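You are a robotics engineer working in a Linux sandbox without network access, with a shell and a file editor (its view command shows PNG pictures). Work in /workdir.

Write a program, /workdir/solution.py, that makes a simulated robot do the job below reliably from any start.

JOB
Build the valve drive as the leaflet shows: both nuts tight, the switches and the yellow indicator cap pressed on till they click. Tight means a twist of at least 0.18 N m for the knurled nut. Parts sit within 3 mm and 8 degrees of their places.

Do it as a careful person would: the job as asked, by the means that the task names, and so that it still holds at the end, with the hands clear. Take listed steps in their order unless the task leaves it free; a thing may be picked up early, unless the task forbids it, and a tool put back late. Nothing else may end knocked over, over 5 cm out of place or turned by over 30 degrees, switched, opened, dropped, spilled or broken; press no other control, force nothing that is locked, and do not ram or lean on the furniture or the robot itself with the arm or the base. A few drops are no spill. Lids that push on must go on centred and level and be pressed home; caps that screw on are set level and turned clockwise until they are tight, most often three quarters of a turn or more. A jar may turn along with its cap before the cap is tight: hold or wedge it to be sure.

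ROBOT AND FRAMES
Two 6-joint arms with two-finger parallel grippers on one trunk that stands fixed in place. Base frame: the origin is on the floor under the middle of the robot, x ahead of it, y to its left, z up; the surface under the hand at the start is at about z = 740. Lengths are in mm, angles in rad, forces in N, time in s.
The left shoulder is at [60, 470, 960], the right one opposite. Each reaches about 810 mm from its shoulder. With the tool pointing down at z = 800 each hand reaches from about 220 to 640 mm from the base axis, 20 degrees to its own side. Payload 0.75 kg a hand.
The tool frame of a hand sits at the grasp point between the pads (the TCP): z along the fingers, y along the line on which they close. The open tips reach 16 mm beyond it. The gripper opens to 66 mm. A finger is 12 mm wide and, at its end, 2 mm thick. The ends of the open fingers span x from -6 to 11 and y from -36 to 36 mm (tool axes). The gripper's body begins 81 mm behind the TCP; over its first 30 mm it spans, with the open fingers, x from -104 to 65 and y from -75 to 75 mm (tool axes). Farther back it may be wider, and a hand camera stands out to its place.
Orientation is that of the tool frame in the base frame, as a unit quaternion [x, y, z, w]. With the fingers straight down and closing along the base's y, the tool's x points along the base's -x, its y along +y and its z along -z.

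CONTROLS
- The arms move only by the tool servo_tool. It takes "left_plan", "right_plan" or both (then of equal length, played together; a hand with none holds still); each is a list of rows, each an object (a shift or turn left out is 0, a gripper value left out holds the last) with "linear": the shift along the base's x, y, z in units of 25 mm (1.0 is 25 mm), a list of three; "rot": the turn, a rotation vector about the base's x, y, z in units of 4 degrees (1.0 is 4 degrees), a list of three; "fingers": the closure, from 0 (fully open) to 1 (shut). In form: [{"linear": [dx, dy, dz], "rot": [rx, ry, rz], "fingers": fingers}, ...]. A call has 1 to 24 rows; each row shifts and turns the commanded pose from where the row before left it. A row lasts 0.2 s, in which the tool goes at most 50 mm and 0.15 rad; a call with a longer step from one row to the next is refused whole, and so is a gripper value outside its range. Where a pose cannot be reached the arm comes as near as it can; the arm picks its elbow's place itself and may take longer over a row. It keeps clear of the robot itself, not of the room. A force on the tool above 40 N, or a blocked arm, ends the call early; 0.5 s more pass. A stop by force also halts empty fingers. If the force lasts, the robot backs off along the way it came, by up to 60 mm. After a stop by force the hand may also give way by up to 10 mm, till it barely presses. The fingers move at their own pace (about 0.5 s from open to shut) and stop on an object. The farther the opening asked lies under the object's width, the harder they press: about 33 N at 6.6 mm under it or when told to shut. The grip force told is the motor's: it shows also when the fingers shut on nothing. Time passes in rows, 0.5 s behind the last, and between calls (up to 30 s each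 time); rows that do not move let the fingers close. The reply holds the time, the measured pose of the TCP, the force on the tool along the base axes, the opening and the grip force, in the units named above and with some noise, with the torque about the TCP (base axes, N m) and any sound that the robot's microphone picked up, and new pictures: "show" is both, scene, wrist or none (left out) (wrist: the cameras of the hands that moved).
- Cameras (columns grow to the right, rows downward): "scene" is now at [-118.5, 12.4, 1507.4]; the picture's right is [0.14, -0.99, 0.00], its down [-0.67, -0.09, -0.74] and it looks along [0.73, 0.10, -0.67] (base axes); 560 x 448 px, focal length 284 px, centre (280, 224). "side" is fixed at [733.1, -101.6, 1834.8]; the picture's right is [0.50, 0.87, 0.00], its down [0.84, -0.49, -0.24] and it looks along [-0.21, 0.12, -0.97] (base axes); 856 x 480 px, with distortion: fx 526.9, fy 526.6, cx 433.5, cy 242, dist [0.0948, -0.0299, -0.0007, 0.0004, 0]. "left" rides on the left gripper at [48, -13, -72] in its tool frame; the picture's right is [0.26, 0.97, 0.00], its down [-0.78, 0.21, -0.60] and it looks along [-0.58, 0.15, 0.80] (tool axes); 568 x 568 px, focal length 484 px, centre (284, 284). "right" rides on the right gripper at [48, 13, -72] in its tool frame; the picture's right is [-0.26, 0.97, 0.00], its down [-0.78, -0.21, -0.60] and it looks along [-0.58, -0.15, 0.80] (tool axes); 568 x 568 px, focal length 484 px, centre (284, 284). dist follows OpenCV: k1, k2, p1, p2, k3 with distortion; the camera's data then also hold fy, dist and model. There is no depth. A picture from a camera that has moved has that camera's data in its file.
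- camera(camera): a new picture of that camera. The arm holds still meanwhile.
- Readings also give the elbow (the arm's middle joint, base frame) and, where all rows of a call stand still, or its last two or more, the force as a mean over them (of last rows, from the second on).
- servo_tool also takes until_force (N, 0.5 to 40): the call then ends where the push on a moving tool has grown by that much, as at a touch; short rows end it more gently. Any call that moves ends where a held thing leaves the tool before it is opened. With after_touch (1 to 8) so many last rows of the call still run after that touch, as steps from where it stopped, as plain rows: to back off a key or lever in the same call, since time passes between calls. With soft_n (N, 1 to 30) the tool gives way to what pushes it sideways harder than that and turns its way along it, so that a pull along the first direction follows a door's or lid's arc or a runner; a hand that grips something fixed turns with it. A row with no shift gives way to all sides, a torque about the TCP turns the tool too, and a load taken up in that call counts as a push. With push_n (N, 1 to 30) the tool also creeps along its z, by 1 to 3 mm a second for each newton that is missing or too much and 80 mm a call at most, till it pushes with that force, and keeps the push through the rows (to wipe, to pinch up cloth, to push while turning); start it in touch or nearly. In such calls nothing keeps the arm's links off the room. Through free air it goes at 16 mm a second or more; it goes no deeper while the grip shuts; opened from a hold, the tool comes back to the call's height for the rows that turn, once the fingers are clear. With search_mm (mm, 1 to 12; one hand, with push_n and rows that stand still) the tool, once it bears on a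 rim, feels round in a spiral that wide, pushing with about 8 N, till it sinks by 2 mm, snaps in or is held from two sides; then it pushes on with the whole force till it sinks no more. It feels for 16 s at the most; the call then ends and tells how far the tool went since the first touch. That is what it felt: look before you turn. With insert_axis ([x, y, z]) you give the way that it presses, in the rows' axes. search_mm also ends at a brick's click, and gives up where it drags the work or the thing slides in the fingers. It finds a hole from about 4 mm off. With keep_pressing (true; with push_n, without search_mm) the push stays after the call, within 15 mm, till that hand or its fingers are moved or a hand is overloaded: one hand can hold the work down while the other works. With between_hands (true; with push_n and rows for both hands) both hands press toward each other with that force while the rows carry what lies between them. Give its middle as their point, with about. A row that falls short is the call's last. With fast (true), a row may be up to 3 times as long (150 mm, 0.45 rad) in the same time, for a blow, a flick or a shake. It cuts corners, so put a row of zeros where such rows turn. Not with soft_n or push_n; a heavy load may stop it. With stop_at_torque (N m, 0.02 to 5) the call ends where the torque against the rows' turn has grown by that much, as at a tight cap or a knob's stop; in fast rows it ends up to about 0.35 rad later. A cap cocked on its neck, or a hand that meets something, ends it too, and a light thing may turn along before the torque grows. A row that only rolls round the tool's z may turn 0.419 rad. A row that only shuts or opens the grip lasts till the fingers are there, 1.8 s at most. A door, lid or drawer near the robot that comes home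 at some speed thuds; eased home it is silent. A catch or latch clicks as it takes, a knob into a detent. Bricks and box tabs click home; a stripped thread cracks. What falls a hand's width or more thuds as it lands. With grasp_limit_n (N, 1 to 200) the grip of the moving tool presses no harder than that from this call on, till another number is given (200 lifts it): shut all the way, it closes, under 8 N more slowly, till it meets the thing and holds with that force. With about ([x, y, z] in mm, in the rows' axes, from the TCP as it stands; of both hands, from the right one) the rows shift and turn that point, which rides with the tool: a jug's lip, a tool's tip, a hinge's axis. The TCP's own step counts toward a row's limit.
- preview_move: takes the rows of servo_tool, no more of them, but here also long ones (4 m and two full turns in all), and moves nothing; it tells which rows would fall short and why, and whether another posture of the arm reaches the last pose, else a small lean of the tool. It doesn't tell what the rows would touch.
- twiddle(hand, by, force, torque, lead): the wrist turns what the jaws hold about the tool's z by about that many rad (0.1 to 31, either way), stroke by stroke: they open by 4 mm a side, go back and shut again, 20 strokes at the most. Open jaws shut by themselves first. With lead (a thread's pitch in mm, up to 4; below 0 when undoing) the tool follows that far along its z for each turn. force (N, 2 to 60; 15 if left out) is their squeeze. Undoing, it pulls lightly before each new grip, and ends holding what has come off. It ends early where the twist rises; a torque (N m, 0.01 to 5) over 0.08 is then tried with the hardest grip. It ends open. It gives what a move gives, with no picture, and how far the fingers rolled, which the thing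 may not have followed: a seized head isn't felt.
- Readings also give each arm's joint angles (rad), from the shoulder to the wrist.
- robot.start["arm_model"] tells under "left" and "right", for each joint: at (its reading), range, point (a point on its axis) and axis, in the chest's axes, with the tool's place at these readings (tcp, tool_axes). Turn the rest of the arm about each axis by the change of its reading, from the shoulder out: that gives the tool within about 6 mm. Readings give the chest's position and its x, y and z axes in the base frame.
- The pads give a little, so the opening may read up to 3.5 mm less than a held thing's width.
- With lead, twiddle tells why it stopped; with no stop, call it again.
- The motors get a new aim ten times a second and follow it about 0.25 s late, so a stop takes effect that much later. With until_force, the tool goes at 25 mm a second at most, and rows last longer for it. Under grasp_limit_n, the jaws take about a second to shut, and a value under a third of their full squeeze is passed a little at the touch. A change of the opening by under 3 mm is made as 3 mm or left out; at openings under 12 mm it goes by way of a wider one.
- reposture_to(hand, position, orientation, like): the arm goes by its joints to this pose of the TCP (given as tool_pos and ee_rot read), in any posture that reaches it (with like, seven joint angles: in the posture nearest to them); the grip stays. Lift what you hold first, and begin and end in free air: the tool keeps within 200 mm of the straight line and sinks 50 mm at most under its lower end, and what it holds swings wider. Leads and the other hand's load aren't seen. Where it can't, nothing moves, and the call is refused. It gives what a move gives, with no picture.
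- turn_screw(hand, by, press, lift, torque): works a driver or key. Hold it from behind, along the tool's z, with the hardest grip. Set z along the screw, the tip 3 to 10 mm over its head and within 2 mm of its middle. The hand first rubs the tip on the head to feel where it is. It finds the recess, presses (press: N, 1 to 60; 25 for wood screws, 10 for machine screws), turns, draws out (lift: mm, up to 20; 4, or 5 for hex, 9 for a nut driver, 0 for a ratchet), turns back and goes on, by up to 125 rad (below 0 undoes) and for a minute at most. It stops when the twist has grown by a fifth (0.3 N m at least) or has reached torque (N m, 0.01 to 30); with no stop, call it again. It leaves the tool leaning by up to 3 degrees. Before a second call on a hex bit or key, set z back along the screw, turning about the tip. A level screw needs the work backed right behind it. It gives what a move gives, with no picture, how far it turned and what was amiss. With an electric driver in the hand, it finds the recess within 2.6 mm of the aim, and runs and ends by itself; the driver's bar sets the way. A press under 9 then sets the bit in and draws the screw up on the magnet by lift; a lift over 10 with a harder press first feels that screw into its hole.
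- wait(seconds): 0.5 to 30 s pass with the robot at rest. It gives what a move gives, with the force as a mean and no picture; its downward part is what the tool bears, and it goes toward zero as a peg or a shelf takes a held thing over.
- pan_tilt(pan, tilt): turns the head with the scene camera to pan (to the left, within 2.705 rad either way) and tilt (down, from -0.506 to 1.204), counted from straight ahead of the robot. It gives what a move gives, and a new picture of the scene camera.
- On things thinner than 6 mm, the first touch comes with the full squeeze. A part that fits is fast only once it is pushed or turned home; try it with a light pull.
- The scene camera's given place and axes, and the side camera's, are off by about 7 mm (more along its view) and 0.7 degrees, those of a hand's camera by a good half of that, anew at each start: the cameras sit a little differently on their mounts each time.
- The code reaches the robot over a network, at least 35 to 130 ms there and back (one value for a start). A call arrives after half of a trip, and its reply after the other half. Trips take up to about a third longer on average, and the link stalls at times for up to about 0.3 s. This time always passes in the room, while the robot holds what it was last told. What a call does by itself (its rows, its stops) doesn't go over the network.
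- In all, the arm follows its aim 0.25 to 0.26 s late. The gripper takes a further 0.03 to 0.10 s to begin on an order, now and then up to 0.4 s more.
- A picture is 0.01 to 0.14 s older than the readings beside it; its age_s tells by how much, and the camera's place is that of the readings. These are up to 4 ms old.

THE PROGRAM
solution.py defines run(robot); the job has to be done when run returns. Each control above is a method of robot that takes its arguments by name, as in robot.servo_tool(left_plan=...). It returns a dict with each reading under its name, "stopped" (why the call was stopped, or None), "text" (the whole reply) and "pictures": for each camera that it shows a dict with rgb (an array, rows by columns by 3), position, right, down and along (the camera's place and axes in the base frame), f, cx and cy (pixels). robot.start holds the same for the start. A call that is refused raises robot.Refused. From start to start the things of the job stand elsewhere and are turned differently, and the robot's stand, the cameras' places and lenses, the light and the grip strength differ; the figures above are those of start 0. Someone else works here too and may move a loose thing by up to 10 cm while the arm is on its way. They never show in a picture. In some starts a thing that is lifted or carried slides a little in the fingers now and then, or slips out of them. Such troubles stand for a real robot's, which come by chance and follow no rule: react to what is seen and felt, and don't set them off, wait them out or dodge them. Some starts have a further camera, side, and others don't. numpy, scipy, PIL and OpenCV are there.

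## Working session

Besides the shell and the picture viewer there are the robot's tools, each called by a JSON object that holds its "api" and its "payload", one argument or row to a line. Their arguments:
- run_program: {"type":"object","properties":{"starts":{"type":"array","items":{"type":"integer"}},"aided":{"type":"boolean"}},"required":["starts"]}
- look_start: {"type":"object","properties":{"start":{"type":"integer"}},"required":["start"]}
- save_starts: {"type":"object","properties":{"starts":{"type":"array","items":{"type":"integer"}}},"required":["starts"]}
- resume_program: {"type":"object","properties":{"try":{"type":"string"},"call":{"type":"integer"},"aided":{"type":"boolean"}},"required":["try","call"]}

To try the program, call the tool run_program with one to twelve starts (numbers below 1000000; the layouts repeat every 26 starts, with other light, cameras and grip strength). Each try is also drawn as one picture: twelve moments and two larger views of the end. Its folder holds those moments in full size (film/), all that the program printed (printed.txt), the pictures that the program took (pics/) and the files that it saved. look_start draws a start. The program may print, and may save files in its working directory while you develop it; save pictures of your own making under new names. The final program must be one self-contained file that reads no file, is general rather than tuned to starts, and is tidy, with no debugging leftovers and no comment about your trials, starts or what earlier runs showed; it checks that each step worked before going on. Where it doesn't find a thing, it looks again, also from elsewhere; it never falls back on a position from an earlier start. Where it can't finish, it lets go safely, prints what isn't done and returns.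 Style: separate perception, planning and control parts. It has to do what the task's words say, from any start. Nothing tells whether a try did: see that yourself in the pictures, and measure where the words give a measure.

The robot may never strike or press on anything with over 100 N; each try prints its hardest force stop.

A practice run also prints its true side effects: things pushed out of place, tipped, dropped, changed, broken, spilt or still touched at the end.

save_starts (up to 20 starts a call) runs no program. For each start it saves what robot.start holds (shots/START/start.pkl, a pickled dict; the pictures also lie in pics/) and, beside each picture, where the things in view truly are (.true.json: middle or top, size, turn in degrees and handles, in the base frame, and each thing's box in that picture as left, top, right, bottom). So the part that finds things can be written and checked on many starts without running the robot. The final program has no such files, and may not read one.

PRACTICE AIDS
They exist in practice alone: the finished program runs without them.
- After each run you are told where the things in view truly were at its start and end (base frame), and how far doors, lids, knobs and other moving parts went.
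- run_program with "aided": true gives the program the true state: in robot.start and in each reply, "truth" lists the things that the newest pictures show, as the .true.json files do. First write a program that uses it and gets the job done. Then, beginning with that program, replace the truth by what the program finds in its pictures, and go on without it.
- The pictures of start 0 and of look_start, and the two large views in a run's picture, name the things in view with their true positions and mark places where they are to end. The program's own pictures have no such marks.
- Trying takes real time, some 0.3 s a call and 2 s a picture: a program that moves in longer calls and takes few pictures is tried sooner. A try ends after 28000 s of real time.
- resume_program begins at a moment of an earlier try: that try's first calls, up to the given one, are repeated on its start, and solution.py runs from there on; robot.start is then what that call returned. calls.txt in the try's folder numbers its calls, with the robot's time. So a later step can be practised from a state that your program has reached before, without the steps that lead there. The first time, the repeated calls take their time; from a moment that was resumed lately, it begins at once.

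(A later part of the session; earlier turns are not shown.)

```bash
cd /workdir; cat src/s10_geometry.py src/s20_models.py src/s22_job.py
```

```text
import copy
import functools
import itertools

import cv2
import numpy as np
from scipy.optimize import least_squares
from scipy.spatial import ConvexHull
from scipy.spatial.transform import Rotation

# =====================================================================================
# Geometry: poses are 4 x 4 matrices, lengths are mm, angles are rad
# =====================================================================================

DEG = np.pi / 180
X, Y, Z = np.eye(3)


def rot_x(a):
    c, s = np.cos(a), np.sin(a)
    return np.array([[1, 0, 0], [0, c, -s], [0, s, c]])


def rot_y(a):
    c, s = np.cos(a), np.sin(a)
    return np.array([[c, 0, s], [0, 1, 0], [-s, 0, c]])


def rot_z(a):
    c, s = np.cos(a), np.sin(a)
    return np.array([[c, -s, 0], [s, c, 0], [0, 0, 1]])


def rot(vector):
    return cv2.Rodrigues(np.asarray(vector, float))[0]


def rotvec(R):
    return Rotation.from_matrix(R).as_rotvec()


def pose(p=(0, 0, 0), R=None):
    T = np.eye(4)
    T[:3, 3] = p
    if R is not None:
        T[:3, :3] = R
    return T


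def inv(T):
    return pose(-T[:3, :3].T @ T[:3, 3], T[:3, :3].T)


def apply(T, points):
    return np.asarray(points, float) @ T[:3, :3].T + T[:3, 3]


def nudged(T, step):
    """T shifted by step[:3] and turned about its own origin by step[3:] (parent's axes)."""
    return pose(T[:3, 3] + step[:3], rot(step[3:]) @ T[:3, :3])


def shifted(T, shift):
    return pose(T[:3, 3] + shift, T[:3, :3])


def turned(T, vector, centre):
    """T turned by a rotation vector about a point."""
    R = rot(vector)
    return pose(centre + R @ (T[:3, 3] - centre), R @ T[:3, :3])


def gap(goal, T):
    """The step that nudges T onto goal."""
    return np.r_[goal[:3, 3] - T[:3, 3], rotvec(goal[:3, :3] @ T[:3, :3].T)]


def norm(v):
    return float(np.linalg.norm(v))


def unit(v):
    return v / max(norm(v), 1e-9)


def wrap(angle, period=2 * np.pi):
    return (angle + period / 2) % period - period / 2


def heading(v):
    return float(np.arctan2(v[1], v[0]))


def angle_between(a, b):
    return float(np.arccos(np.clip(unit(a) @ unit(b), -1, 1)))


def shortest_turn(a, b):
    """Rotation vector that takes direction a to direction b."""
    return unit(np.cross(a, b)) * angle_between(a, b)


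def skew(v):
    return np.array([[0, -v[2], v[1]], [v[2], 0, -v[0]], [-v[1], v[0], 0]])


class Body:
    """A rigid shape: convex solids that hide and collide, and edges that show in pictures."""

    def __init__(self):
        self.cylinders = np.zeros((0, 5))    # x, y, radius, bottom, top
        self.hulls = []                      # (corners, planes)
        self.outlines = np.zeros((0, 6))     # cylinders whose sides show, and their weight
        self.points = np.zeros((0, 3))
        self.tangents = np.zeros((0, 3))
        self.weights = np.zeros(0)

    def edge(self, points, tangents, weight):
        if weight:
            self.points = np.vstack([self.points, points])
            self.tangents = np.vstack([self.tangents, np.broadcast_to(tangents, points.shape)])
            self.weights = np.r_[self.weights, np.full(len(points), float(weight))]
        return self

    def line(self, a, b, count, weight=1.0):
        a, b = np.array(a, float), np.array(b, float)
        along = (np.arange(count)[:, None] + 0.5) / count
        return self.edge(a + along * (b - a), unit(b - a), weight)

    def circle(self, x, y, z, radius, count=32, weight=1.0, arc=(0, 2 * np.pi)):
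        a = arc[0] + (arc[1] - arc[0]) * (np.arange(count) + 0.5) / count
        c, s, o = np.cos(a), np.sin(a), np.zeros(count)
        return self.edge(np.c_[x + radius * c, y + radius * s, z + o], np.c_[-s, c, o], weight)

    def cylinder(self, x, y, radius, bottom, top, sides=1.0):
        self.cylinders = np.vstack([self.cylinders, [x, y, radius, bottom, top]])
        if sides:
            self.outlines = np.vstack([self.outlines, [x, y, radius, bottom, top, sides]])
        return self

    def hull(self, corners):
        corners = np.array(corners, float)
        planes = np.unique(ConvexHull(corners).equations.round(5), axis=0)
        self.hulls.append((corners, planes))
        return self

    def box(self, xs, ys, zs):
        return self.hull(list(itertools.product(xs, ys, zs)))

    def rectangle(self, xs, ys, z, counts, weight=1.0):
        for y in ys:
            self.line((xs[0], y, z), (xs[1], y, z), counts[0], weight)
        for x in xs:
            self.line((x, ys[0], z), (x, ys[1], z), counts[1], weight)
        return self

    def add(self, other, T, weight=1.0):
        """Join another body at pose T, which has to keep its cylinders upright."""
        def moved(rows):
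            rows = rows.copy()
            rows[:, :2] = rows[:, :2] @ T[:2, :2].T + T[:2, 3]
            rows[:, 3:5] += T[2, 3]
            return rows
        self.cylinders = np.vstack([self.cylinders, moved(other.cylinders)])
        for corners, planes in other.hulls:
            self.hulls.append((apply(T, corners), planes @ inv(T)))
        if weight:
            self.outlines = np.vstack([self.outlines, moved(other.outlines) * [1, 1, 1, 1, 1, weight]])
            self.points = np.vstack([self.points, apply(T, other.points)])
            self.tangents = np.vstack([self.tangents, other.tangents @ T[:3, :3].T])
            self.weights = np.r_[self.weights, other.weights * weight]
        return self

    def corners(self):
        """Points whose convex hull holds all solids."""
        a = np.arange(8) * np.pi / 4
        rings = [np.c_[x + 1.08 * radius * np.cos(a), y + 1.08 * radius * np.sin(a), np.full(8, z)]
                 for x, y, radius, bottom, top in self.cylinders for z in (bottom, top)]
        return np.vstack(rings + [corners for corners, _ in self.hulls])

    def edges(self, eye, per_side=8):
        """All edge samples as seen from eye, with the sides of the cylinders."""
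        x, y, radius, bottom, top, weight = self.outlines.T
        away = np.hypot(eye[0] - x, eye[1] - y)
        half = np.arccos(np.clip(radius / np.maximum(away, 1e-6), 0, 1))
        angle = np.arctan2(eye[1] - y, eye[0] - x)[:, None] + half[:, None] * [-1, 1]
        sides = np.empty((len(x), 2, per_side, 3))
        sides[..., 0] = (x[:, None] + radius[:, None] * np.cos(angle))[..., None]
        sides[..., 1] = (y[:, None] + radius[:, None] * np.sin(angle))[..., None]
        along = (np.arange(per_side) + 1) / (per_side + 1)
        sides[..., 2] = (bottom[:, None] + (top - bottom)[:, None] * along)[:, None]
        weight = np.repeat(weight * (away > 1.5 * radius), 2 * per_side)
        sides = sides.reshape(-1, 3)
        return (np.vstack([self.points, sides]),
                np.vstack([self.tangents, np.tile(Z, (len(sides), 1))]),
                np.r_[self.weights, weight])

    def hides(self, points, eye, margin=-0.15):
        """Which of the points lie behind the solids, grown by margin, as seen from eye."""
        ray = eye - points
        ray[np.abs(ray) < 1e-9] = 1e-9
        hidden = np.zeros(len(points), bool)
        if len(self.cylinders):
            x, y, radius, bottom, top = self.cylinders.T
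            ox, oy = points[:, :1] - x, points[:, 1:2] - y
            a = ray[:, :1] ** 2 + ray[:, 1:2] ** 2
            b = (ox * ray[:, :1] + oy * ray[:, 1:2]) / a
            root = np.sqrt(np.maximum(b * b - (ox * ox + oy * oy - (radius + margin) ** 2) / a, 0))
            low = (bottom - margin - points[:, 2:]) / ray[:, 2:]
            high = (top + margin - points[:, 2:]) / ray[:, 2:]
            enter = np.maximum(np.maximum(-b - root, np.minimum(low, high)), 0)
            leave = np.minimum(np.minimum(-b + root, np.maximum(low, high)), 1)
            hidden |= (leave > enter).any(1)
        for _, planes in self.hulls:
            height = points @ planes[:, :3].T + planes[:, 3] - margin
            rate = ray @ planes[:, :3].T
            cross = -height / np.where(np.abs(rate) < 1e-9, 1e-9, rate)
            enter = np.where(rate <= -1e-9, cross, 0).max(1)
            leave = np.where(rate > -1e-9, cross, 1).min(1)
            hidden |= np.minimum(leave, 1) > np.maximum(enter, 0)
        return hidden

    def distance(self, points):
        """Signed distance of points from the solids (a lower bound near the corners of hulls)."""
        nearest = np.full(points.shape[:-1], np.inf)
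        if len(self.cylinders):
            x, y, radius, bottom, top = self.cylinders.T
            out = np.hypot(points[..., :1] - x, points[..., 1:2] - y) - radius
            up = np.maximum(bottom - points[..., 2:], points[..., 2:] - top)
            apart = np.hypot(np.maximum(out, 0), np.maximum(up, 0))
            nearest = (apart + np.minimum(np.maximum(out, up), 0)).min(-1)
        for _, planes in self.hulls:
            nearest = np.minimum(nearest, (points @ planes[:, :3].T + planes[:, 3]).max(-1))
        return nearest
from s10_geometry import *  # LINK

# =====================================================================================
# Shapes of the gripper, the casting and the parts
# =====================================================================================

HANDS = ("left", "right")
SIDE = {"left": -1, "right": 1}
FULL_OPENING = 66.0
TIP = np.array([4.2, 0.0, 16.0])         # middle of the fingertips in the tool frame


def nominal_mount(hand):
    along = unit(np.array([-0.5766, -0.1529 * SIDE[hand], 0.8026]))
    right = unit(np.cross(along, Z))
    return pose([48.3, 12.94 * SIDE[hand], -72.0], np.c_[right, np.cross(along, right), along])


def finger_point(side, opening, x, back, out=0.0):
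    """A point of a finger, back mm behind its tip and out mm outside its inner face."""
    return (x, side * (opening / 2 + 0.088 * back + out), TIP[2] - back)


def fingers_body(opening):
    body = Body()
    for side in (-1, 1):
        def at(x, back, out=0.0):
            return finger_point(side, opening, x, back, out)
        body.line(at(9.2, 0), at(-0.8, 0), 8, 1.5)
        body.line(at(-0.8, 0), at(-17.8, 50), 24)
        body.line(at(9.2, 0), at(19.2, 50), 16, 0.5)
        body.line(at(9.2, 0, 1.6), at(19.2, 50, 18.6), 24)
        body.line(at(3.1, 18), at(8.8, 46), 12, 0.5)
        body.line(at(3.1, 18), at(-6.6, 46), 12, 0.5)
    return body


def finger_solids(opening):
    body = Body()
    for side in (-1, 1):
        def section(xs, back, thick):
            return [finger_point(side, opening, x, back, out) for x in xs for out in (0, thick)]
        body.hull(section((-0.8, 9.2), 0, 1.6) + section((-26.3, 24.2), 75, 27))
        body.hull(section((10, 21.5), 59, 23) + section((10, 29), 64, 26)
                  + section((10, 33), 72, 28) + section((10, 33), 85, 28))
    return body


@functools.lru_cache(64)
def gripper_points(hand, opening):
    """Points on the skin of the fingers and of the gripper's body (tool frame)."""
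    fingers, body = [], []
    for side in (-1, 1):
        for back in (0, 3, 7, 12, 18, 25, 33, 42, 52, 62, 72):
            across = np.linspace(-0.8 - 0.34 * back, 9.2 + 0.2 * back + 9 * (back > 65), 3 + back // 20)
            fingers += [finger_point(side, opening, x, back, out)
                        for x in across for out in (0, 1.6 + 0.34 * back)]
    rail = (-24, 34), (-75, 75), (-104, -80)
    camera = (38, 64), (13 * SIDE[hand] - 13, 13 * SIDE[hand] + 13), (-97, -71)
    bracket = (-108, -58), (-26, 26), (-140, -99)
    for xs, ys, zs in (rail, camera, bracket):
        grid = [np.linspace(a, b, int((b - a) / 13) + 1) for a, b in (xs, ys)]
        body += [(x, y, z) for x in grid[0] for y in grid[1] for z in zs if z == zs[1] or x in xs or y in ys]
    return np.array(fingers), np.array(body)


# The casting's frame lies on the bench under its middle, with x toward the output wheel.
BENCH_Z = 740.0
DECK = 24.0
MOTOR_X, PIN_X, BUSH_X, POST_X = -55.0, (-34.0, -10.0, 17.0), 47.0, (-96.0, 96.0)
SHOULDERS = (45.0, 52.0, 59.0)
RING_TOP, PIN_TOP, BUSH_TOP, POST_TOP = 29.0, 81.0, 65.0, 95.0
TRAY_FLOOR, TRAY_RIM, PLATE = 5.0, 9.0, 4.8
SWITCH_X, SWITCH_Y = 13.0, 16.3
LABEL_X, LABEL_Y = (-85.0, -25.3), (-20.3, -13.9)


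def casting_body():
    body = Body()
    body.box((-124.6, 124.6), (-54.7, 54.7), (0, 13.3))
    body.rectangle((-124.6, 124.6), (-54.7, 54.7), 13.3, (50, 24))
    body.box((-111.1, 111.1), (-33.7, 33.7), (13.3, 22.5))
    body.rectangle((-111.1, 111.1), (-33.7, 33.7), 22.5, (44, 14), 0.7)
    for x, y in itertools.product((-76, 76), (-26, 26)):
        body.circle(x, y, DECK + 0.65, 3.5, 16, 1.5)
    body.cylinder(MOTOR_X, 0, 16, 22.5, RING_TOP, 0)
    body.circle(MOTOR_X, 0, 28.7, 15.6, 40, 0.7).circle(MOTOR_X, 0, DECK, 16, 40, 0.5)
    for x, shoulder in zip(PIN_X, SHOULDERS):
        body.cylinder(x, 0, 4, 22.5, shoulder - 0.2).cylinder(x, 0, 2.5, shoulder - 0.2, PIN_TOP - 2)
        body.circle(x, 0, shoulder - 0.2, 4, 12).circle(x, 0, DECK, 4, 12)
        body.circle(x, 0, PIN_TOP - 2, 2.5, 10, 0.5)
    body.cylinder(BUSH_X, 0, 10.5, 22.5, 53.5).cylinder(BUSH_X, 0, 7.4, 53.5, BUSH_TOP)
    body.circle(BUSH_X, 0, BUSH_TOP, 7.4, 24).circle(BUSH_X, 0, BUSH_TOP, 4.9, 24)
    body.circle(BUSH_X, 0, 53.5, 7.4, 24).circle(BUSH_X, 0, 53.5, 10.5, 24, 0.5)
    body.circle(BUSH_X, 0, DECK, 10.5, 24)
    for x in POST_X:
        body.cylinder(x, 0, 3.8, 22.5, POST_TOP - 1)
        body.circle(x, 0, DECK, 3.8, 12).circle(x, 0, POST_TOP - 1.2, 3.8, 12, 0.5)
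    return body


def tray_body(side):
    """The rim and the rests of a tray; its floor is left out."""
    body = Body()
    for s in (-1, 1):
        body.box((s * 101, s * 105), (-119, 119), (0, 9)).box((-105, 105), (s * 115, s * 119), (0, 9))
        if side == "right":
            xs, ys = (37, 89), (s * 67, s * 75)
            body.box(xs, ys, (0, 14.5)).rectangle(xs, ys, 14.5, (12, 2))
    if side == "left":
        body.cylinder(67, -79, 8.4, 0, 20.4).circle(67, -79, 20.4, 8.4, 16).circle(67, -79, 20.4, 5.5, 16)
    body.rectangle((-105, 105), (-119, 119), 9, (36, 40))
    return body.rectangle((-101, 101), (-115, 115), 9, (24, 26), 0.4)


def leaflet_body():
    """The sheet on its stand: x points away from the reader, the origin is under its lower edge."""
    def at(y, up):
        return up * np.sin(30 * DEG), y, up * np.cos(30 * DEG)
    body = Body().hull([at(y, up) for y in (-210, 210) for up in (0, 297)] + [(160, -210, 0), (160, 210, 0)])
    for y in (-210, 210):
        body.line(at(y, 0), at(y, 297), 30)
    return body.line(at(-210, 0), at(210, 0), 40).line(at(-210, 297), at(210, 297), 40)


def toothed(body, count, z):
    """Add the upper edges of a ring of module 1 teeth."""
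    radius = count / 2
    for k in range(count):
        def at(out, aside):
            return rot_z(2 * np.pi * k / count) @ [radius + out, aside, z]
        body.line(at(1.05, -0.35), at(1.05, 0.35), 1, 0.7)
        for s in (-1, 1):
            body.line(at(-0.6, s * (radius - 0.6) / radius), at(0.8, s * 0.5), 1)
    return body


def motor_body():
    body = Body().cylinder(0, 0, 14, 0, 19, 0.5).cylinder(0, 0, 6, 19, 29, 0).circle(0, 0, 29.2, 1.4, 10)
    for z in (9, 15.5, 19):
        body.circle(0, 0, z, 14.1, 40)
    return toothed(body, 12, 29)


def gear_body(teeth):
    body = Body().cylinder(0, 0, teeth / 2 - 0.5, 0, 5.8, 0).cylinder(0, 0, 6, 5.8, 15, 0)
    return toothed(body.circle(0, 0, 15, 2.55, 20, 2), teeth, 5.8)


def wheel_body():
    body = Body().cylinder(0, 0, 4.5, 0, 24, 0.5).cylinder(0, 0, 23.5, 24, 29.8, 0)
    body.cylinder(0, 0, 5.05, 29.8, 67.8, 2).circle(0, 0, 69, 3.85, 20).circle(0, 0, 29.8, 5.05, 20)
    return toothed(body, 48, 29.8)


def sleeve_body():
    body = Body().cylinder(0, 0, 9.1, 0, 52, 2).circle(0, 0, 0, 9.1).circle(0, 0, 52, 9.1)
    return body.circle(0, 0, 52, 5.5, 20, 0.5).circle(0, 0, 51.9, 4.1, 20, 0.7)


def plate_body():
    xs, ys = (-110, 110), (-26.05, 26.05)
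    body = Body().box(xs, ys, (0, PLATE)).rectangle(xs, ys, PLATE, (60, 16)).rectangle(xs, ys, 0, (60, 16), 0.5)
    for x, radius in zip(POST_X + PIN_X + (BUSH_X,), (4.3, 4.3, 2.95, 2.95, 2.95, 5.5)):
        body.circle(x, 0, PLATE, radius, 20, 1.5)
    for x, y in itertools.product((SWITCH_X - 9, SWITCH_X + 9), (-SWITCH_Y, SWITCH_Y)):
        body.cylinder(x, y, 1.4, PLATE, 12, 0.7).circle(x, y, PLATE, 1.4, 8, 0.5)
    return body.rectangle(LABEL_X, LABEL_Y, PLATE + 0.1, (24, 5))


def nut_body():
    body = Body().cylinder(0, 0, 12.6, 0, 14, 0.5).circle(0, 0, 14, 12.35, 48)
    return body.circle(0, 0, 14, 4.3, 24).circle(0, 0, 0.2, 12.7, 48, 0.4)


def switch_body():
    xs, ys, button = (-13.75, 13.75), (-5.7, 5.7), ((-3.9, 3.9), (-2.45, 2.45))
    body = Body().box(xs, ys, (0, 16.7)).box(*button, (16.7, 18.8))
    for z, weight in ((0, 1), (9, 0.5), (16.7, 1)):
        body.rectangle(xs, ys, z, (14, 6), weight)
    for x, y in itertools.product(xs, ys):
        body.line((x, y, 0), (x, y, 16.7), 9)
    return body.rectangle(*button, 16.7, (6, 4)).rectangle(*button, 18.8, (6, 4))


def cam_body():
    """The nose points along -y."""
    body = Body().cylinder(0, 0, 11.5, 0, 9).cylinder(0, -10.7, 5, 0, 9)
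    for z, weight in ((9, 1), (0, 0.7)):
        body.circle(0, 0, z, 11.5, 40, weight, (-65 * DEG, 245 * DEG))
        body.circle(0, -10.7, z, 5, 14, weight, (175 * DEG, 365 * DEG))
    return body.circle(0, 0, 9, 6.3, 20, 0.4).circle(0, 0, 8.9, 5.15, 24)


def cap_body():
    body = Body().cylinder(0, 0, 13, 0, 12.5).cylinder(0, 0, 11, 12.5, 15, 0).circle(0, 0, 0, 13, 40)
    body.circle(0, 0, 12.5, 13, 40, 0.7).circle(0, 0, 15, 11, 40, 0.5)
    return body.rectangle((-10, 10), (-1.35, 1.35), 15.1, (14, 3))
from s20_models import *  # LINK

# =====================================================================================
# The job: the kinds of part, how each can be held, and the leaflet's steps
# =====================================================================================


def annulus(z, radius, bore):
    a = np.arange(36) * 2.4
    r = np.linspace(bore + 0.25 * (radius - bore), radius - 0.2 * (radius - bore), 36)
    return np.c_[r * np.cos(a), r * np.sin(a), np.full(36, z)]


def lattice(xs, ys, zs):
    return np.array(list(itertools.product(xs, ys, zs)), float)


class Kind:
    """A kind of part. Its frame is under its middle, with z up as it is fitted."""

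    def __init__(self, name, body, side, copies, holds, face, colour, yaw_period=0.0, marks=None):
        self.name, self.body = name, body
        self.side = side                 # the tray that it lies on or near
        self.copies = copies             # turns about z that leave it the same; 0 for a round part
        self.holds = holds               # (azimuths, width, places for the fingertips from best to worst)
        self.face = face                 # (height, radius, bore) of its most telling round face
        self.colour = colour
        self.marks = marks or [(colour, annulus(*face))]      # (colour, points that show it)
        self.yaw_period = yaw_period     # of the teeth, or of the whole outline
        corners = body.corners()
        self.height = float(corners[:, 2].max())
        self.radius = float(np.linalg.norm(corners[:, :2], axis=1).max())


def all_round(width, *heights):
    return [([0], width, [(0, 0, z) for z in heights])]


def gear_kind(name, teeth, colour):
    return Kind(name, gear_body(teeth), "left", 0, all_round(11, 7.5), (5.8, teeth / 2 - 1, 3), colour,
                2 * np.pi / teeth)


def cam_kind(colour):
    azimuths = [a + turn for a in (-8, 0, 8, 57, 65, 75, 90, 105, 115, 123) for turn in (0, 180)]
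    holds = [([a], 27.2 if abs(wrap(a, 180)) < 30 else 23, [(0, -2.1 * (abs(wrap(a, 180)) < 30), z) for z in (2.2, 4.8)])
             for a in azimuths]
    return Kind(colour + " cam", cam_body(), "right", 1, holds, (9, 11.5, 6.3), colour, 2 * np.pi)


MOTOR = Kind("motor", motor_body(), "left", 0, all_round(28, 8.5, 12), (29, 6, 1.5), "brass", np.pi / 6)
GEARS = gear_kind("white gear", 30, "white"), gear_kind("yellow gear", 36, "yellow"), gear_kind("red gear", 42, "red")
WHEEL = Kind("output wheel", wheel_body(), "left", 0, all_round(10, 35, 46, 58), (29.8, 23, 6), "black", np.pi / 24)
SLEEVE = Kind("sleeve", sleeve_body(), "left", 0, all_round(18, 30, 42), (52, 9, 5), "beige")
TOP_PLATE = Kind("top plate", plate_body(), "right", 1,
                 [([0, 180], 52, [(x, 0, z) for z in (-2.5, 1.2) for x in (0, -12, 12, -26, 26)])], None, "teal",
                 marks=[("teal", lattice(range(-83, -26, 4), (-19.5, -14.7), [PLATE]))])
NUT = Kind("nut", nut_body(), "right", 0, all_round(26, 3.5, 7), (14, 12.3, 4.6), "brass")
SWITCH = Kind("switch", switch_body(), "right", 2, [([0], 12, [(0, 0, 8)]), ([90], 28, [(0, 0, 8)])], (11, 8, 0), "black",
              marks=[("black", np.vstack([lattice((-10, -7, 7, 10), (-5.7, 5.7), (4, 8, 12)),
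                                          lattice((-11, -8, 8, 11), (-3, 3), (0, 16.7))])),
                     ("orange", np.vstack([lattice((-2, 0, 2), (-1, 1), [18.8]), lattice((-2, 0, 2), (-2.45, 2.45), [17.9])]))])
CAMS = cam_kind("green"), cam_kind("orange")
CAP = Kind("indicator cap", cap_body(), "right", 2, [(range(0, 180, 15), 26, [(0, 0, 3.5), (0, 0, 6.5)])],
           (15, 11.5, 0), "yellow", np.pi)


class Step:
    """One part of the leaflet: its seat on the casting, and the heights at which it meets a guide."""

    def __init__(self, kind, x, y, z, *entries):
        self.kind, self.seat, self.entries = kind, pose([x, y, z]), entries


PLATE_Z = DECK + 52
PLATE_TOP = PLATE_Z + PLATE
SHAFT_TOP = 110.5
STEPS = ([Step(MOTOR, MOTOR_X, 0, DECK, RING_TOP)]
         + [Step(gear, x, 0, z, PIN_TOP + 1) for gear, x, z in zip(GEARS, PIN_X, SHOULDERS)]
         + [Step(WHEEL, BUSH_X, 0, SHAFT_TOP - 69, BUSH_TOP)]
         + [Step(SLEEVE, x, 0, DECK, POST_TOP) for x in POST_X]
         + [Step(TOP_PLATE, 0, 0, PLATE_Z, SHAFT_TOP, POST_TOP)]
         + [Step(NUT, x, 0, PLATE_TOP, POST_TOP) for x in POST_X]
         + [Step(SWITCH, SWITCH_X, y, PLATE_TOP, PLATE_Z + 13) for y in (-SWITCH_Y, SWITCH_Y)]
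         + [Step(cam, BUSH_X, 0, PLATE_TOP + 9 * i, SHAFT_TOP) for i, cam in enumerate(CAMS)]
         + [Step(CAP, BUSH_X, 0, PLATE_TOP + 19, SHAFT_TOP)])
KINDS = list(dict.fromkeys(step.kind for step in STEPS))
```

```bash
cd /workdir; cat src/s25_kinematics.py src/s30_tracking.py src/s35_calibration.py src/s38_room.py
```

```text
from s20_models import *  # LINK

# =====================================================================================
# Kinematics of the arms (joints: base, shoulder, elbow, forearm roll, wrist pitch, wrist roll)
# =====================================================================================

SHOULDER = {"left": np.array([60.0, 470.0, 960.0]), "right": np.array([60.0, -470.0, 960.0])}
UPPER_ARM = np.array([60.0, 0.0, 300.0])
FOREARM, HAND_LENGTH = 300.0, 199.5
REACH = 598.0            # farthest useful distance of the wrist from the shoulder
STIFFNESS = np.array([72.0, 280.0, 240.0, 46.0, 95.0, 10.4]) * 1e3      # N mm / rad


def forward(hand, q, with_jacobian=False):
    side = SIDE[hand]
    base = rot_z(side * q[0])
    upper = base @ rot_y(q[1])
    fore = upper @ rot_y(q[2])
    rolled = fore @ rot_z(side * q[3])
    R = rolled @ rot_y(q[4]) @ rot_z(side * q[5])
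    elbow = SHOULDER[hand] + upper @ UPPER_ARM
    wrist = elbow + FOREARM * fore[:, 2]
    T = pose(wrist + HAND_LENGTH * R[:, 2], R)
    if not with_jacobian:
        return T
    axes = np.array([side * Z, base[:, 1], base[:, 1], side * fore[:, 2], rolled[:, 1], side * R[:, 2]])
    pivots = np.array([SHOULDER[hand], SHOULDER[hand], elbow, wrist, wrist, wrist])
    return T, np.vstack([np.cross(axes, T[:3, 3] - pivots).T, axes.T])


def wrist_of(hand, T):
    return T[..., :3, 3] - HAND_LENGTH * T[..., :3, 2] - SHOULDER[hand]


def inverse(hand, T):
    """Joint angles, elbow up, of one pose or a stack of them; out of reach the arm is stretched."""
    side, upper, offset = SIDE[hand], norm(UPPER_ARM), np.arctan2(UPPER_ARM[0], UPPER_ARM[2])
    x, y, z = np.moveaxis(wrist_of(hand, T), -1, 0)
    bend = np.arccos(np.clip((x * x + y * y + z * z - upper ** 2 - FOREARM ** 2) / (2 * upper * FOREARM), -1, 1))
    shoulder = np.arctan2(np.hypot(x, y), z) - offset
    shoulder = shoulder - np.arctan2(FOREARM * np.sin(bend), upper + FOREARM * np.cos(bend))
    base, pitch = np.arctan2(y, x)[..., None], (shoulder + bend + offset)[..., None]
    radial = np.cos(base) * T[..., 0, :3] + np.sin(base) * T[..., 1, :3]
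    across = np.cos(base) * T[..., 1, :3] - np.sin(base) * T[..., 0, :3]
    below = np.cos(pitch) * radial - np.sin(pitch) * T[..., 2, :3]
    along = np.sin(pitch) * radial + np.cos(pitch) * T[..., 2, :3]
    return np.stack([side * base[..., 0], shoulder, bend + offset, side * np.arctan2(across[..., 2], below[..., 2]),
                     np.arccos(np.clip(along[..., 2], -1, 1)), side * np.arctan2(along[..., 1], -along[..., 0])], -1)


def lag_of(q):
    """How far each joint's command has to lead it: for its sag, and either way for its friction."""
    upper, fore, hand = np.sin(np.cumsum(q[[1, 2, 4]]))
    sag = [0, -10.8 - 12.3 * upper - 4.6 * fore - 10.9 * hand, -0.8 - 1.1 * upper - 6 * fore + 9.5 * hand,
           0, 0.3 + 1.2 * hand, 0]
    friction = [0.5 + 3.3 * abs(upper), 9 + 10.5 * abs(upper), 6.9, 3.9, 2.6, 2.7]
    return np.array(sag) * 1e-3, np.array(friction) * 1e-3


def bearing(hand, point):
    return heading(point[:2] - SHOULDER[hand][:2])


def tool_axes(azimuth, lean=0.0):
    """Fingers down and leaning toward the azimuth, with the camera behind and below them."""
    return rot_z(azimuth) @ rot_y(np.pi - lean)


def strain(hand, T, offsets=0.0):
    """0 for an easy posture, more near the arm's limits or its singular wrist, infinite beyond."""
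    q = inverse(hand, T) - offsets
    reach = np.linalg.norm(wrist_of(hand, T), axis=-1)
    shares = np.stack([(reach - 575) / (REACH - 575), (q[..., 1] - 1.1) / 0.09, (q[..., 2] - 2.35) / 0.3,
                       (np.abs(q[..., 3]) - 0.8) / 1.0, (0.55 - q[..., 4]) / 0.3, (q[..., 4] - 1.85) / 0.25,
                       (np.abs(q[..., 5]) - 2.0) / 0.88])
    return np.where(shares.max(0) <= 1, (np.maximum(shares, 0) ** 2).sum(0), np.inf)
from s20_models import *  # LINK

# =====================================================================================
# Perception: fitting a known shape to the edges of a picture
# =====================================================================================

OPPONENT = np.array([[0.33, 0.34, 0.33], [0.8, -0.8, 0.0], [0.4, 0.4, -0.8]], np.float32)
EDGE_CONTRAST = 0.02     # slope of log brightness per pixel that counts as half an edge
DIRECTIONS = 8


class Picture:
    """One camera picture with its lens, its colour slopes and what is known to be in front."""

    def __init__(self, shot):
        self.rgb = np.asarray(shot["rgb"])
        self.height, self.width = self.rgb.shape[:2]
        self.focal = float(shot["f"])
        self.centre = np.array([shot["cx"], shot["cy"]], float) - 0.5
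        axes = np.array([shot["right"], shot["down"], shot["along"]], float).T
        self.reading = pose(shot["position"], Rotation.from_matrix(axes).as_matrix())
        self.camera = self.reading       # best belief of the camera's pose in the room
        self.hand = self.joints = self.grey = None      # of a hand's camera
        self.blockers = []               # (body, pose in the camera's frame, margin)
        smooth = cv2.GaussianBlur(self.rgb.astype(np.float32), (0, 0), 0.7)
        self.colour = np.log(smooth + 16) @ OPPONENT.T
        self.slope_u = cv2.Scharr(self.colour, cv2.CV_32F, 1, 0, scale=1 / 32)
        self.slope_v = cv2.Scharr(self.colour, cv2.CV_32F, 0, 1, scale=1 / 32)
        self._ridges = {}

    def screened(self, blockers):
        """The same picture with other things known to be in front."""
        other = copy.copy(self)
        other.blockers = blockers
        return other

    def project(self, points):
        return points[..., :2] / np.maximum(points[..., 2:], 1.0) * self.focal + self.centre

    def rays(self, pixels):
        flat = (np.asarray(pixels, float) - self.centre) / self.focal
        return np.concatenate([flat, np.ones(flat.shape[:-1] + (1,))], -1)

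    def on_level(self, pixels, z):
        """Where the rays through these pixels meet a level plane of the room."""
        rays = self.rays(pixels) @ self.camera[:3, :3].T
        return self.camera[:3, 3] + rays * (z - self.camera[2, 3]) / np.minimum(rays[..., 2:], -0.05)

    def spread(self, shift, turn):
        """Covariance in the camera's axes from standard deviations in the room's."""
        return spread_of(shift, turn, self.camera[:3, :3].T)

    def shows(self, points, border=3):
        """Which points (camera frame) are in the picture and not behind a blocker."""
        pixels = self.project(points)
        seen = (points[:, 2] > 20) & (pixels > border).all(1)
        seen &= (pixels < [self.width - 1 - border, self.height - 1 - border]).all(1)
        for body, T, margin in self.blockers:
            back = inv(T)
            seen[seen] = ~body.hides(apply(back, points[seen]), back[:3, 3], margin)
        return seen

    def sample(self, image, pixels):
        pixels = pixels.astype(np.float32)
        return cv2.remap(image, pixels[..., 0], pixels[..., 1], cv2.INTER_LINEAR,
                         borderMode=cv2.BORDER_REPLICATE)

    def profiles(self, pixels, normals, offsets):
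        """Edge strength across each sample, for edges that run the expected way."""
        tangents = normals[:, ::-1] * [-1, 1]
        line = pixels[:, None] + offsets[None, :, None] * normals[:, None]
        du = sum(self.sample(self.slope_u, line + s * tangents[:, None]) for s in (-1, 0, 1)) / 3
        dv = sum(self.sample(self.slope_v, line + s * tangents[:, None]) for s in (-1, 0, 1)) / 3
        nu, nv = normals[:, 0, None, None], normals[:, 1, None, None]
        across = np.linalg.norm(du * nu + dv * nv, axis=-1)
        along = np.linalg.norm(dv * nu - du * nv, axis=-1)
        return across, np.maximum(across - 1.2 * along, 0)

    def ridges(self, spread):
        """Per direction, how near each pixel is to an edge across that direction."""
        if not self._ridges:
            uu, vv = (self.slope_u ** 2).sum(-1), (self.slope_v ** 2).sum(-1)
            uv = (self.slope_u * self.slope_v).sum(-1)
            layers = []
            for a in np.arange(DIRECTIONS) * np.pi / DIRECTIONS:
                c, s = np.float32(np.cos(a)), np.float32(np.sin(a))
                across = np.maximum(c * c * uu + 2 * c * s * uv + s * s * vv, 0)
                along = np.maximum(uu + vv - across, 0)
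                strength = np.maximum(np.sqrt(across) - 1.5 * np.sqrt(along) - 0.003, 0)
                layers.append(strength / (strength + EDGE_CONTRAST))
            self._ridges[0] = layers
        if spread not in self._ridges:
            disc = cv2.getStructuringElement(cv2.MORPH_ELLIPSE, (2 * spread - 1,) * 2)
            layers = [cv2.GaussianBlur(cv2.dilate(layer, disc), (0, 0), 0.7 * spread)
                      for layer in self._ridges[0]]
            layers = np.array(layers)
            self._ridges[spread] = layers - 0.5 * layers.mean(0)
        return self._ridges[spread]


class Fit:
    """A body's pose in the camera's frame, what the edges tell of it, and how well they agree."""

    def __init__(self, T, information=None, agreement=0.0, support=0.0):
        self.pose = T
        self.information = np.zeros((6, 6)) if information is None else information
        self.agreement = agreement       # share of the expected edges that were found
        self.support = support           # their summed weight


def visible_edges(picture, body, T):
    """Index, camera-frame point, pixel, pixel normal and weight of each edge sample in view."""
    eye = inv(T)[:3, 3]
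    points, tangents, weights = body.edges(eye)
    index = np.flatnonzero(weights > 0)
    index = index[picture.shows(apply(T, points[index]))]
    index = index[~body.hides(points[index], eye)]
    seen = apply(T, points[index])
    pixels = picture.project(seen)
    run = picture.project(seen + 0.01 * tangents[index] @ T[:3, :3].T) - pixels
    normals = run[:, ::-1] * [1, -1] / np.maximum(np.linalg.norm(run, axis=1), 1e-9)[:, None]
    return index, seen, pixels, normals, weights[index]


def edge_candidates(picture, pixels, normals, reach, keep=4):
    """Offsets and strengths (0 to 1) of the clearest edges across each sample."""
    step = 0.5 if reach <= 5 else 1.0
    offsets = np.arange(-reach, reach + step / 2, step)
    across, clear = picture.profiles(pixels, normals, offsets)
    before, here, after = across[:, :-2], across[:, 1:-1], across[:, 2:]
    strength = np.maximum(clear[:, 1:-1] - 0.003, 0) * ((here >= before) & (here > after))
    place = offsets[1:-1] + 0.5 * step * (before - after) / np.minimum(before - 2 * here + after, -1e-9)
    best = np.argsort(-strength, axis=1)[:, :keep]
    strength = np.take_along_axis(strength, best, 1)
    place = np.where(strength > 0, np.take_along_axis(place, best, 1), 0)
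    return place, strength / (strength + EDGE_CONTRAST)


def edge_jacobian(picture, seen, normals, origin):
    """Pixels that each sample moves along its normal per unit of a nudge."""
    scale = picture.focal / seen[:, 2]
    shift = np.c_[normals, -(normals * seen[:, :2]).sum(1) / seen[:, 2]] * scale[:, None]
    return np.c_[shift, np.cross(seen - origin, shift)]


def refine(picture, body, T, expected, covariance, reaches=(8, 4, 3)):
    """Pull the pose T onto the picture's edges, held by a prior (expected, covariance)."""
    prior = np.linalg.inv(covariance)
    for reach in reaches:
        _, seen, pixels, normals, weights = visible_edges(picture, body, T)
        if len(seen) < 8:
            return Fit(expected)
        place, strength = edge_candidates(picture, pixels, normals, reach)
        J = edge_jacobian(picture, seen, normals, T[:3, 3])
        pull = prior @ gap(expected, T)
        step = np.zeros(6)
        for spread in np.geomspace(reach / 2, max(reach / 5, 0.7), 5):
            miss = place - (J @ step)[:, None]
            share = strength * np.exp(-0.5 * (miss / spread) ** 2)
            share /= share.sum(1, keepdims=True) + 0.15
            trust = weights / (2.0 * max(spread, 1.0) ** 2)
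            information = (J.T * (trust * share.sum(1))) @ J
            step = np.linalg.solve(information + prior, J.T @ (trust * (share * place).sum(1)) + pull)
        T = nudged(T, step)
    near = np.exp(-0.5 * (place - (J @ step)[:, None]) ** 2)
    support = float(weights @ (np.minimum(2 * strength, 1) * near).max(1))
    return Fit(T, information, support / weights.sum(), support)


def direction_layers(normals):
    return np.round(np.arctan2(normals[:, 1], normals[:, 0]) / np.pi * DIRECTIONS).astype(int) % DIRECTIONS


def search(picture, body, expected, covariance, rng, keep=3, count=1500):
    """Likely poses within the prior, found by drawing many and narrowing down on the best."""
    _, seen, _, normals, weights = visible_edges(picture, body, expected)
    if len(seen) < 8:
        return []
    some = rng.permutation(len(seen))[:250]
    arms, normals, weights = seen[some] - expected[:3, 3], normals[some], weights[some]
    layer = direction_layers(normals)
    root = np.linalg.cholesky(covariance)
    J = edge_jacobian(picture, seen[some], normals, expected[:3, 3])
    wander = np.sqrt(((J @ root) ** 2).sum(1).mean())
    arms = arms.astype(np.float32)

    def merit(draws, spread):
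        steps = draws @ root.T
        turns = Rotation.from_rotvec(steps[:, 3:]).as_matrix().astype(np.float32)
        origins = (expected[:3, 3] + steps[:, None, :3]).astype(np.float32)
        pixels = picture.project(arms @ turns.transpose(0, 2, 1) + origins) + 0.5
        u = np.clip(pixels[..., 0], 0, picture.width - 1).astype(int)
        v = np.clip(pixels[..., 1], 0, picture.height - 1).astype(int)
        return picture.ridges(spread)[layer, v, u] @ weights / weights.sum() - 0.002 * (draws ** 2).sum(1)

    # Draws are scattered most in the directions that move the edges least.
    moves, axes = np.linalg.eigh((J @ root).T @ (J @ root) / len(J))
    draws = np.vstack([np.zeros(6), rng.normal(size=(count, 6))])
    for spread in [s for s in (6, 6, 3, 3, 2) if s <= max(wander, 3)]:
        best = draws[np.argsort(-merit(draws, spread))[:40]]
        scatter = np.minimum(0.6 * spread / np.sqrt(np.maximum(moves, 1e-9)), 0.5)
        draws = np.vstack([best, np.repeat(best, 20, 0) + (rng.normal(size=(800, 6)) * scatter) @ axes.T])
    found = []
    for draw in draws[np.argsort(-merit(draws, 2))[:200]]:
        if all(np.sqrt(np.mean((J @ root @ (draw - other)) ** 2)) > 3 for other in found):
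            found.append(draw)
            if len(found) == keep:
                break
    return [nudged(expected, root @ draw) for draw in found]


def locate(picture, body, expected, covariance, rng, keep=3):
    """The best fit of a body near its expected pose in the camera's frame."""
    prior = np.linalg.inv(covariance)

    def merit(fit):
        off = gap(fit.pose, expected)
        return fit.agreement - 0.003 * off @ prior @ off
    starts = search(picture, body, expected, covariance, rng, keep)
    fits = [refine(picture, body, T, expected, covariance, (6, 3, 3)) for T in starts]
    return max(fits, key=merit, default=Fit(expected))


def spread_of(shift, turn, axes=np.eye(3)):
    """Covariance of a pose from its standard deviations along and about the given axes."""
    covariance = np.zeros((6, 6))
    covariance[:3, :3] = axes * (np.ones(3) * shift) ** 2 @ axes.T
    covariance[3:, 3:] = axes * (np.ones(3) * turn) ** 2 @ axes.T
    return covariance


def carried(covariance, lever):
    """Covariance of a point that lies at lever from the origin of an uncertain pose."""
    A = np.eye(6)
    A[:3, 3:] = -skew(lever)
    return A @ covariance @ A.T


def rotated(matrix, R):
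    """A covariance or information matrix in other axes."""
    A = np.kron(np.eye(2), R)
    return A @ matrix @ A.T


def sweep(picture, body, centre, ranges, pitch, yaws, spread, keep=3):
    """The poses on a grid on the bench (room frame) at which the body's edges match best."""
    steps = np.array(list(itertools.product(*(np.arange(-r, r + 1, pitch) for r in ranges), [0])), np.float32)
    to_camera, ridges, found = inv(picture.camera), picture.ridges(spread), []
    shifts = (steps @ to_camera[:3, :3].T).astype(np.float32)
    for yaw in yaws:
        T = pose([centre[0], centre[1], BENCH_Z], rot_z(yaw))
        _, seen, _, normals, weights = (a[::max(1, len(a) // 120)] for a in visible_edges(picture, body, to_camera @ T))
        if len(seen) < 20:
            continue
        pixels = picture.project(seen.astype(np.float32) + shifts[:, None]) + 0.5
        u = np.clip(pixels[..., 0], 0, picture.width - 1).astype(int)
        v = np.clip(pixels[..., 1], 0, picture.height - 1).astype(int)
        merits = ridges[direction_layers(normals), v, u] @ weights / weights.sum()
        found += [(merits[i], shifted(T, steps[i])) for i in np.argsort(-merits)[:3]]
    poses = []
    for _, T in sorted(found, key=lambda item: -item[0]):
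        if len(poses) < keep and all(norm(gap(T, other) * [1, 1, 1, 0, 0, 100]) > 20 for other in poses):
            poses.append(T)
    return poses
from s25_kinematics import *  # LINK
from s30_tracking import *  # LINK

# =====================================================================================
# Perception: where the hands and their cameras truly are
# =====================================================================================


class Calibration:
    """Kalman filter over the joints' zero errors, the camera mounts and the casting's place."""

    JOINTS = {"left": slice(0, 6), "right": slice(12, 18)}
    MOUNT = {"left": slice(6, 12), "right": slice(18, 24)}
    CASTING = slice(24, 27)
    PLAY = np.array([0.7, 0.7, 0.8, 1.5, 1.5, 1.2]) * 1e-3      # what differs from look to look

    def __init__(self):
        self.state = np.zeros(27)
        one_hand = [0.012, 0.008, 0.012, 0.04, 0.025, 0.06] + [3.5] * 3 + [0.35 * DEG] * 3
        self.covariance = np.diag(np.array(one_hand * 2 + [25, 25, 6 * DEG]) ** 2)
        self.last_joints = {}

    def offsets(self, hand):
        return self.state[self.JOINTS[hand]]

    def mount(self, hand):
        return nudged(nominal_mount(hand), self.state[self.MOUNT[hand]])

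    def tool(self, hand, joints):
        return forward(hand, joints + self.offsets(hand))

    def camera(self, hand, joints):
        return self.tool(hand, joints) @ self.mount(hand)

    def casting(self):
        x, y, yaw = self.state[self.CASTING]
        return pose([x, y, BENCH_Z], rot_z(yaw))

    def set_casting(self, T):
        self.state[self.CASTING] = T[0, 3], T[1, 3], heading(T[:3, 0])

    def _linearised(self, predict):
        here, state = predict(), self.state
        J = np.zeros((6, len(state)))
        for i in range(len(state)):
            self.state = state.copy()
            self.state[i] += 1e-5
            J[:, i] = gap(predict(), here) / 1e-5
        self.state = state
        return here, J

    def _noise(self, hand, J):
        by_joints = J[:, self.JOINTS[hand]] * self.PLAY
        return by_joints @ by_joints.T + spread_of(0.15, 0.03 * DEG)

    def _in_camera(self, hand, joints, thing):
        return lambda: inv(self.camera(hand, joints)) @ thing()

    def expect(self, hand, joints, thing=None):
        """Pose and covariance in the hand's camera of a pose in the room (by default the casting)."""
        T, J = self._linearised(self._in_camera(hand, joints, self.casting if thing is None else lambda: thing))
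        return T, J @ self.covariance @ J.T + self._noise(hand, J)

    def _update(self, hand, predict, fit):
        before = self.state.copy()
        blur = np.linalg.inv(fit.information + np.linalg.inv(spread_of(100, 1.0)))
        for _ in range(3):
            T, J = self._linearised(predict)
            S = J @ self.covariance @ J.T + self._noise(hand, J) + blur
            gain = self.covariance @ J.T @ np.linalg.inv(S)
            self.state = before + gain @ (gap(fit.pose, T) + J @ (self.state - before))
        self.covariance = self.covariance - gain @ S @ gain.T
        self.covariance = (self.covariance + self.covariance.T) / 2

    def drift(self, hand, joints):
        """The zero errors change a little with the posture."""
        moved = norm((joints - self.last_joints.get(hand, joints))[:5])
        self.last_joints[hand] = joints
        block = self.JOINTS[hand]
        self.covariance[block, block] += np.diag(self.PLAY ** 2) * (0.03 + min(moved, 0.6))

    def saw_fingers(self, hand, fit):
        self._update(hand, lambda: inv(self.mount(hand)), fit)

    def saw_casting(self, hand, joints, fit):
        self._update(hand, self._in_camera(hand, joints, self.casting), fit)
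from s22_job import *  # LINK
from s35_calibration import *  # LINK

# =====================================================================================
# Perception: what is believed to stand on the bench
# =====================================================================================

FAR = 30.0               # clearances beyond this do not matter


class Thing:
    def __init__(self, body, T, kind=None, quality=0.0):
        self.body, self.pose, self.kind, self.quality = body, T, kind, quality
        self.corners = body.corners()

    @property
    def middle(self):
        return apply(self.pose, [0, 0, self.kind.height / 2])


class Room:
    """The casting with what is fitted to it, the trays, the leaflet and the loose parts."""

    def __init__(self, calibration):
        self.calibration = calibration
        self.assembly = casting_body()
        self.casting_found = False
        self.fitted = []
        self.trays = {}
        self.leaflet = None
        self.parts = []

    def things(self):
        casting = Thing(self.assembly, self.calibration.casting()) if self.casting_found else None
        return [thing for thing in (casting, self.leaflet, *self.trays.values(), *self.parts) if thing]

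    def of_kind(self, kind):
        return [part for part in self.parts if part.kind is kind]

    def missing(self, kind):
        wanted = sum(step.kind is kind and step not in self.fitted for step in STEPS)
        return wanted - len(self.of_kind(kind))

    def note(self, found):
        """Take in a part that was seen, unless a better sighting claims its place or its kind is complete."""
        rivals = [part for part in self.parts if norm(part.middle - found.middle) < (60 if found.kind is TOP_PLATE else 13)
                  and (part.kind is TOP_PLATE) == (found.kind is TOP_PLATE)]
        if not rivals and self.missing(found.kind) <= 0:
            rivals = sorted(self.of_kind(found.kind), key=lambda part: part.quality)[:1] or [found]
        if all(part.quality < found.quality for part in rivals):
            self.parts = [part for part in self.parts if part not in rivals] + [found]

    def fit(self, step, part):
        """The part has become one with the casting. Teeth and cams may turn, so their edges are not used."""
        self.parts.remove(part)
        self.fitted.append(step)
        self.assembly.add(part.body, step.seat, 0.0 if part.kind.yaw_period else 0.8)

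    def floor(self, point):
        """Height of the bench or tray under a point."""
        for tray in self.trays.values():
            if (np.abs(apply(inv(tray.pose), [*point[:2], 0])[:2]) < [103, 117]).all():
                return BENCH_Z + TRAY_FLOOR
        return BENCH_Z

    def support(self, points):
        """Height of the highest bench, tray floor or tray rim under these points."""
        height = BENCH_Z
        for tray in self.trays.values():
            outside = (np.abs(apply(inv(tray.pose), points)[:, :2]) - [105, 119]).max(1)
            if outside.min() < 1:
                height = max(height, BENCH_Z + (TRAY_FLOOR if outside.max() < -5 else TRAY_RIM))
        return height

    def clearance(self, points, *without):
        """Distance of points from everything that stands up from the bench and the trays' floors."""
        flat = points.reshape(-1, 3)
        nearest = np.full(len(flat), FAR)
        x, y, z = np.ascontiguousarray(flat.T)
        for thing in self.things():
            if thing in without:
                continue
            corners = apply(thing.pose, thing.corners)
            low, high = corners.min(0) - FAR, corners.max(0) + FAR
            near = np.flatnonzero((z < high[2]) & (x > low[0]) & (x < high[0]) & (y > low[1]) & (y < high[1]))
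            if len(near):
                distance = thing.body.distance(apply(inv(thing.pose), flat[near]))
                nearest[near] = np.minimum(nearest[near], distance - 6 * (thing is self.leaflet))
        return nearest.reshape(points.shape[:-1])
```

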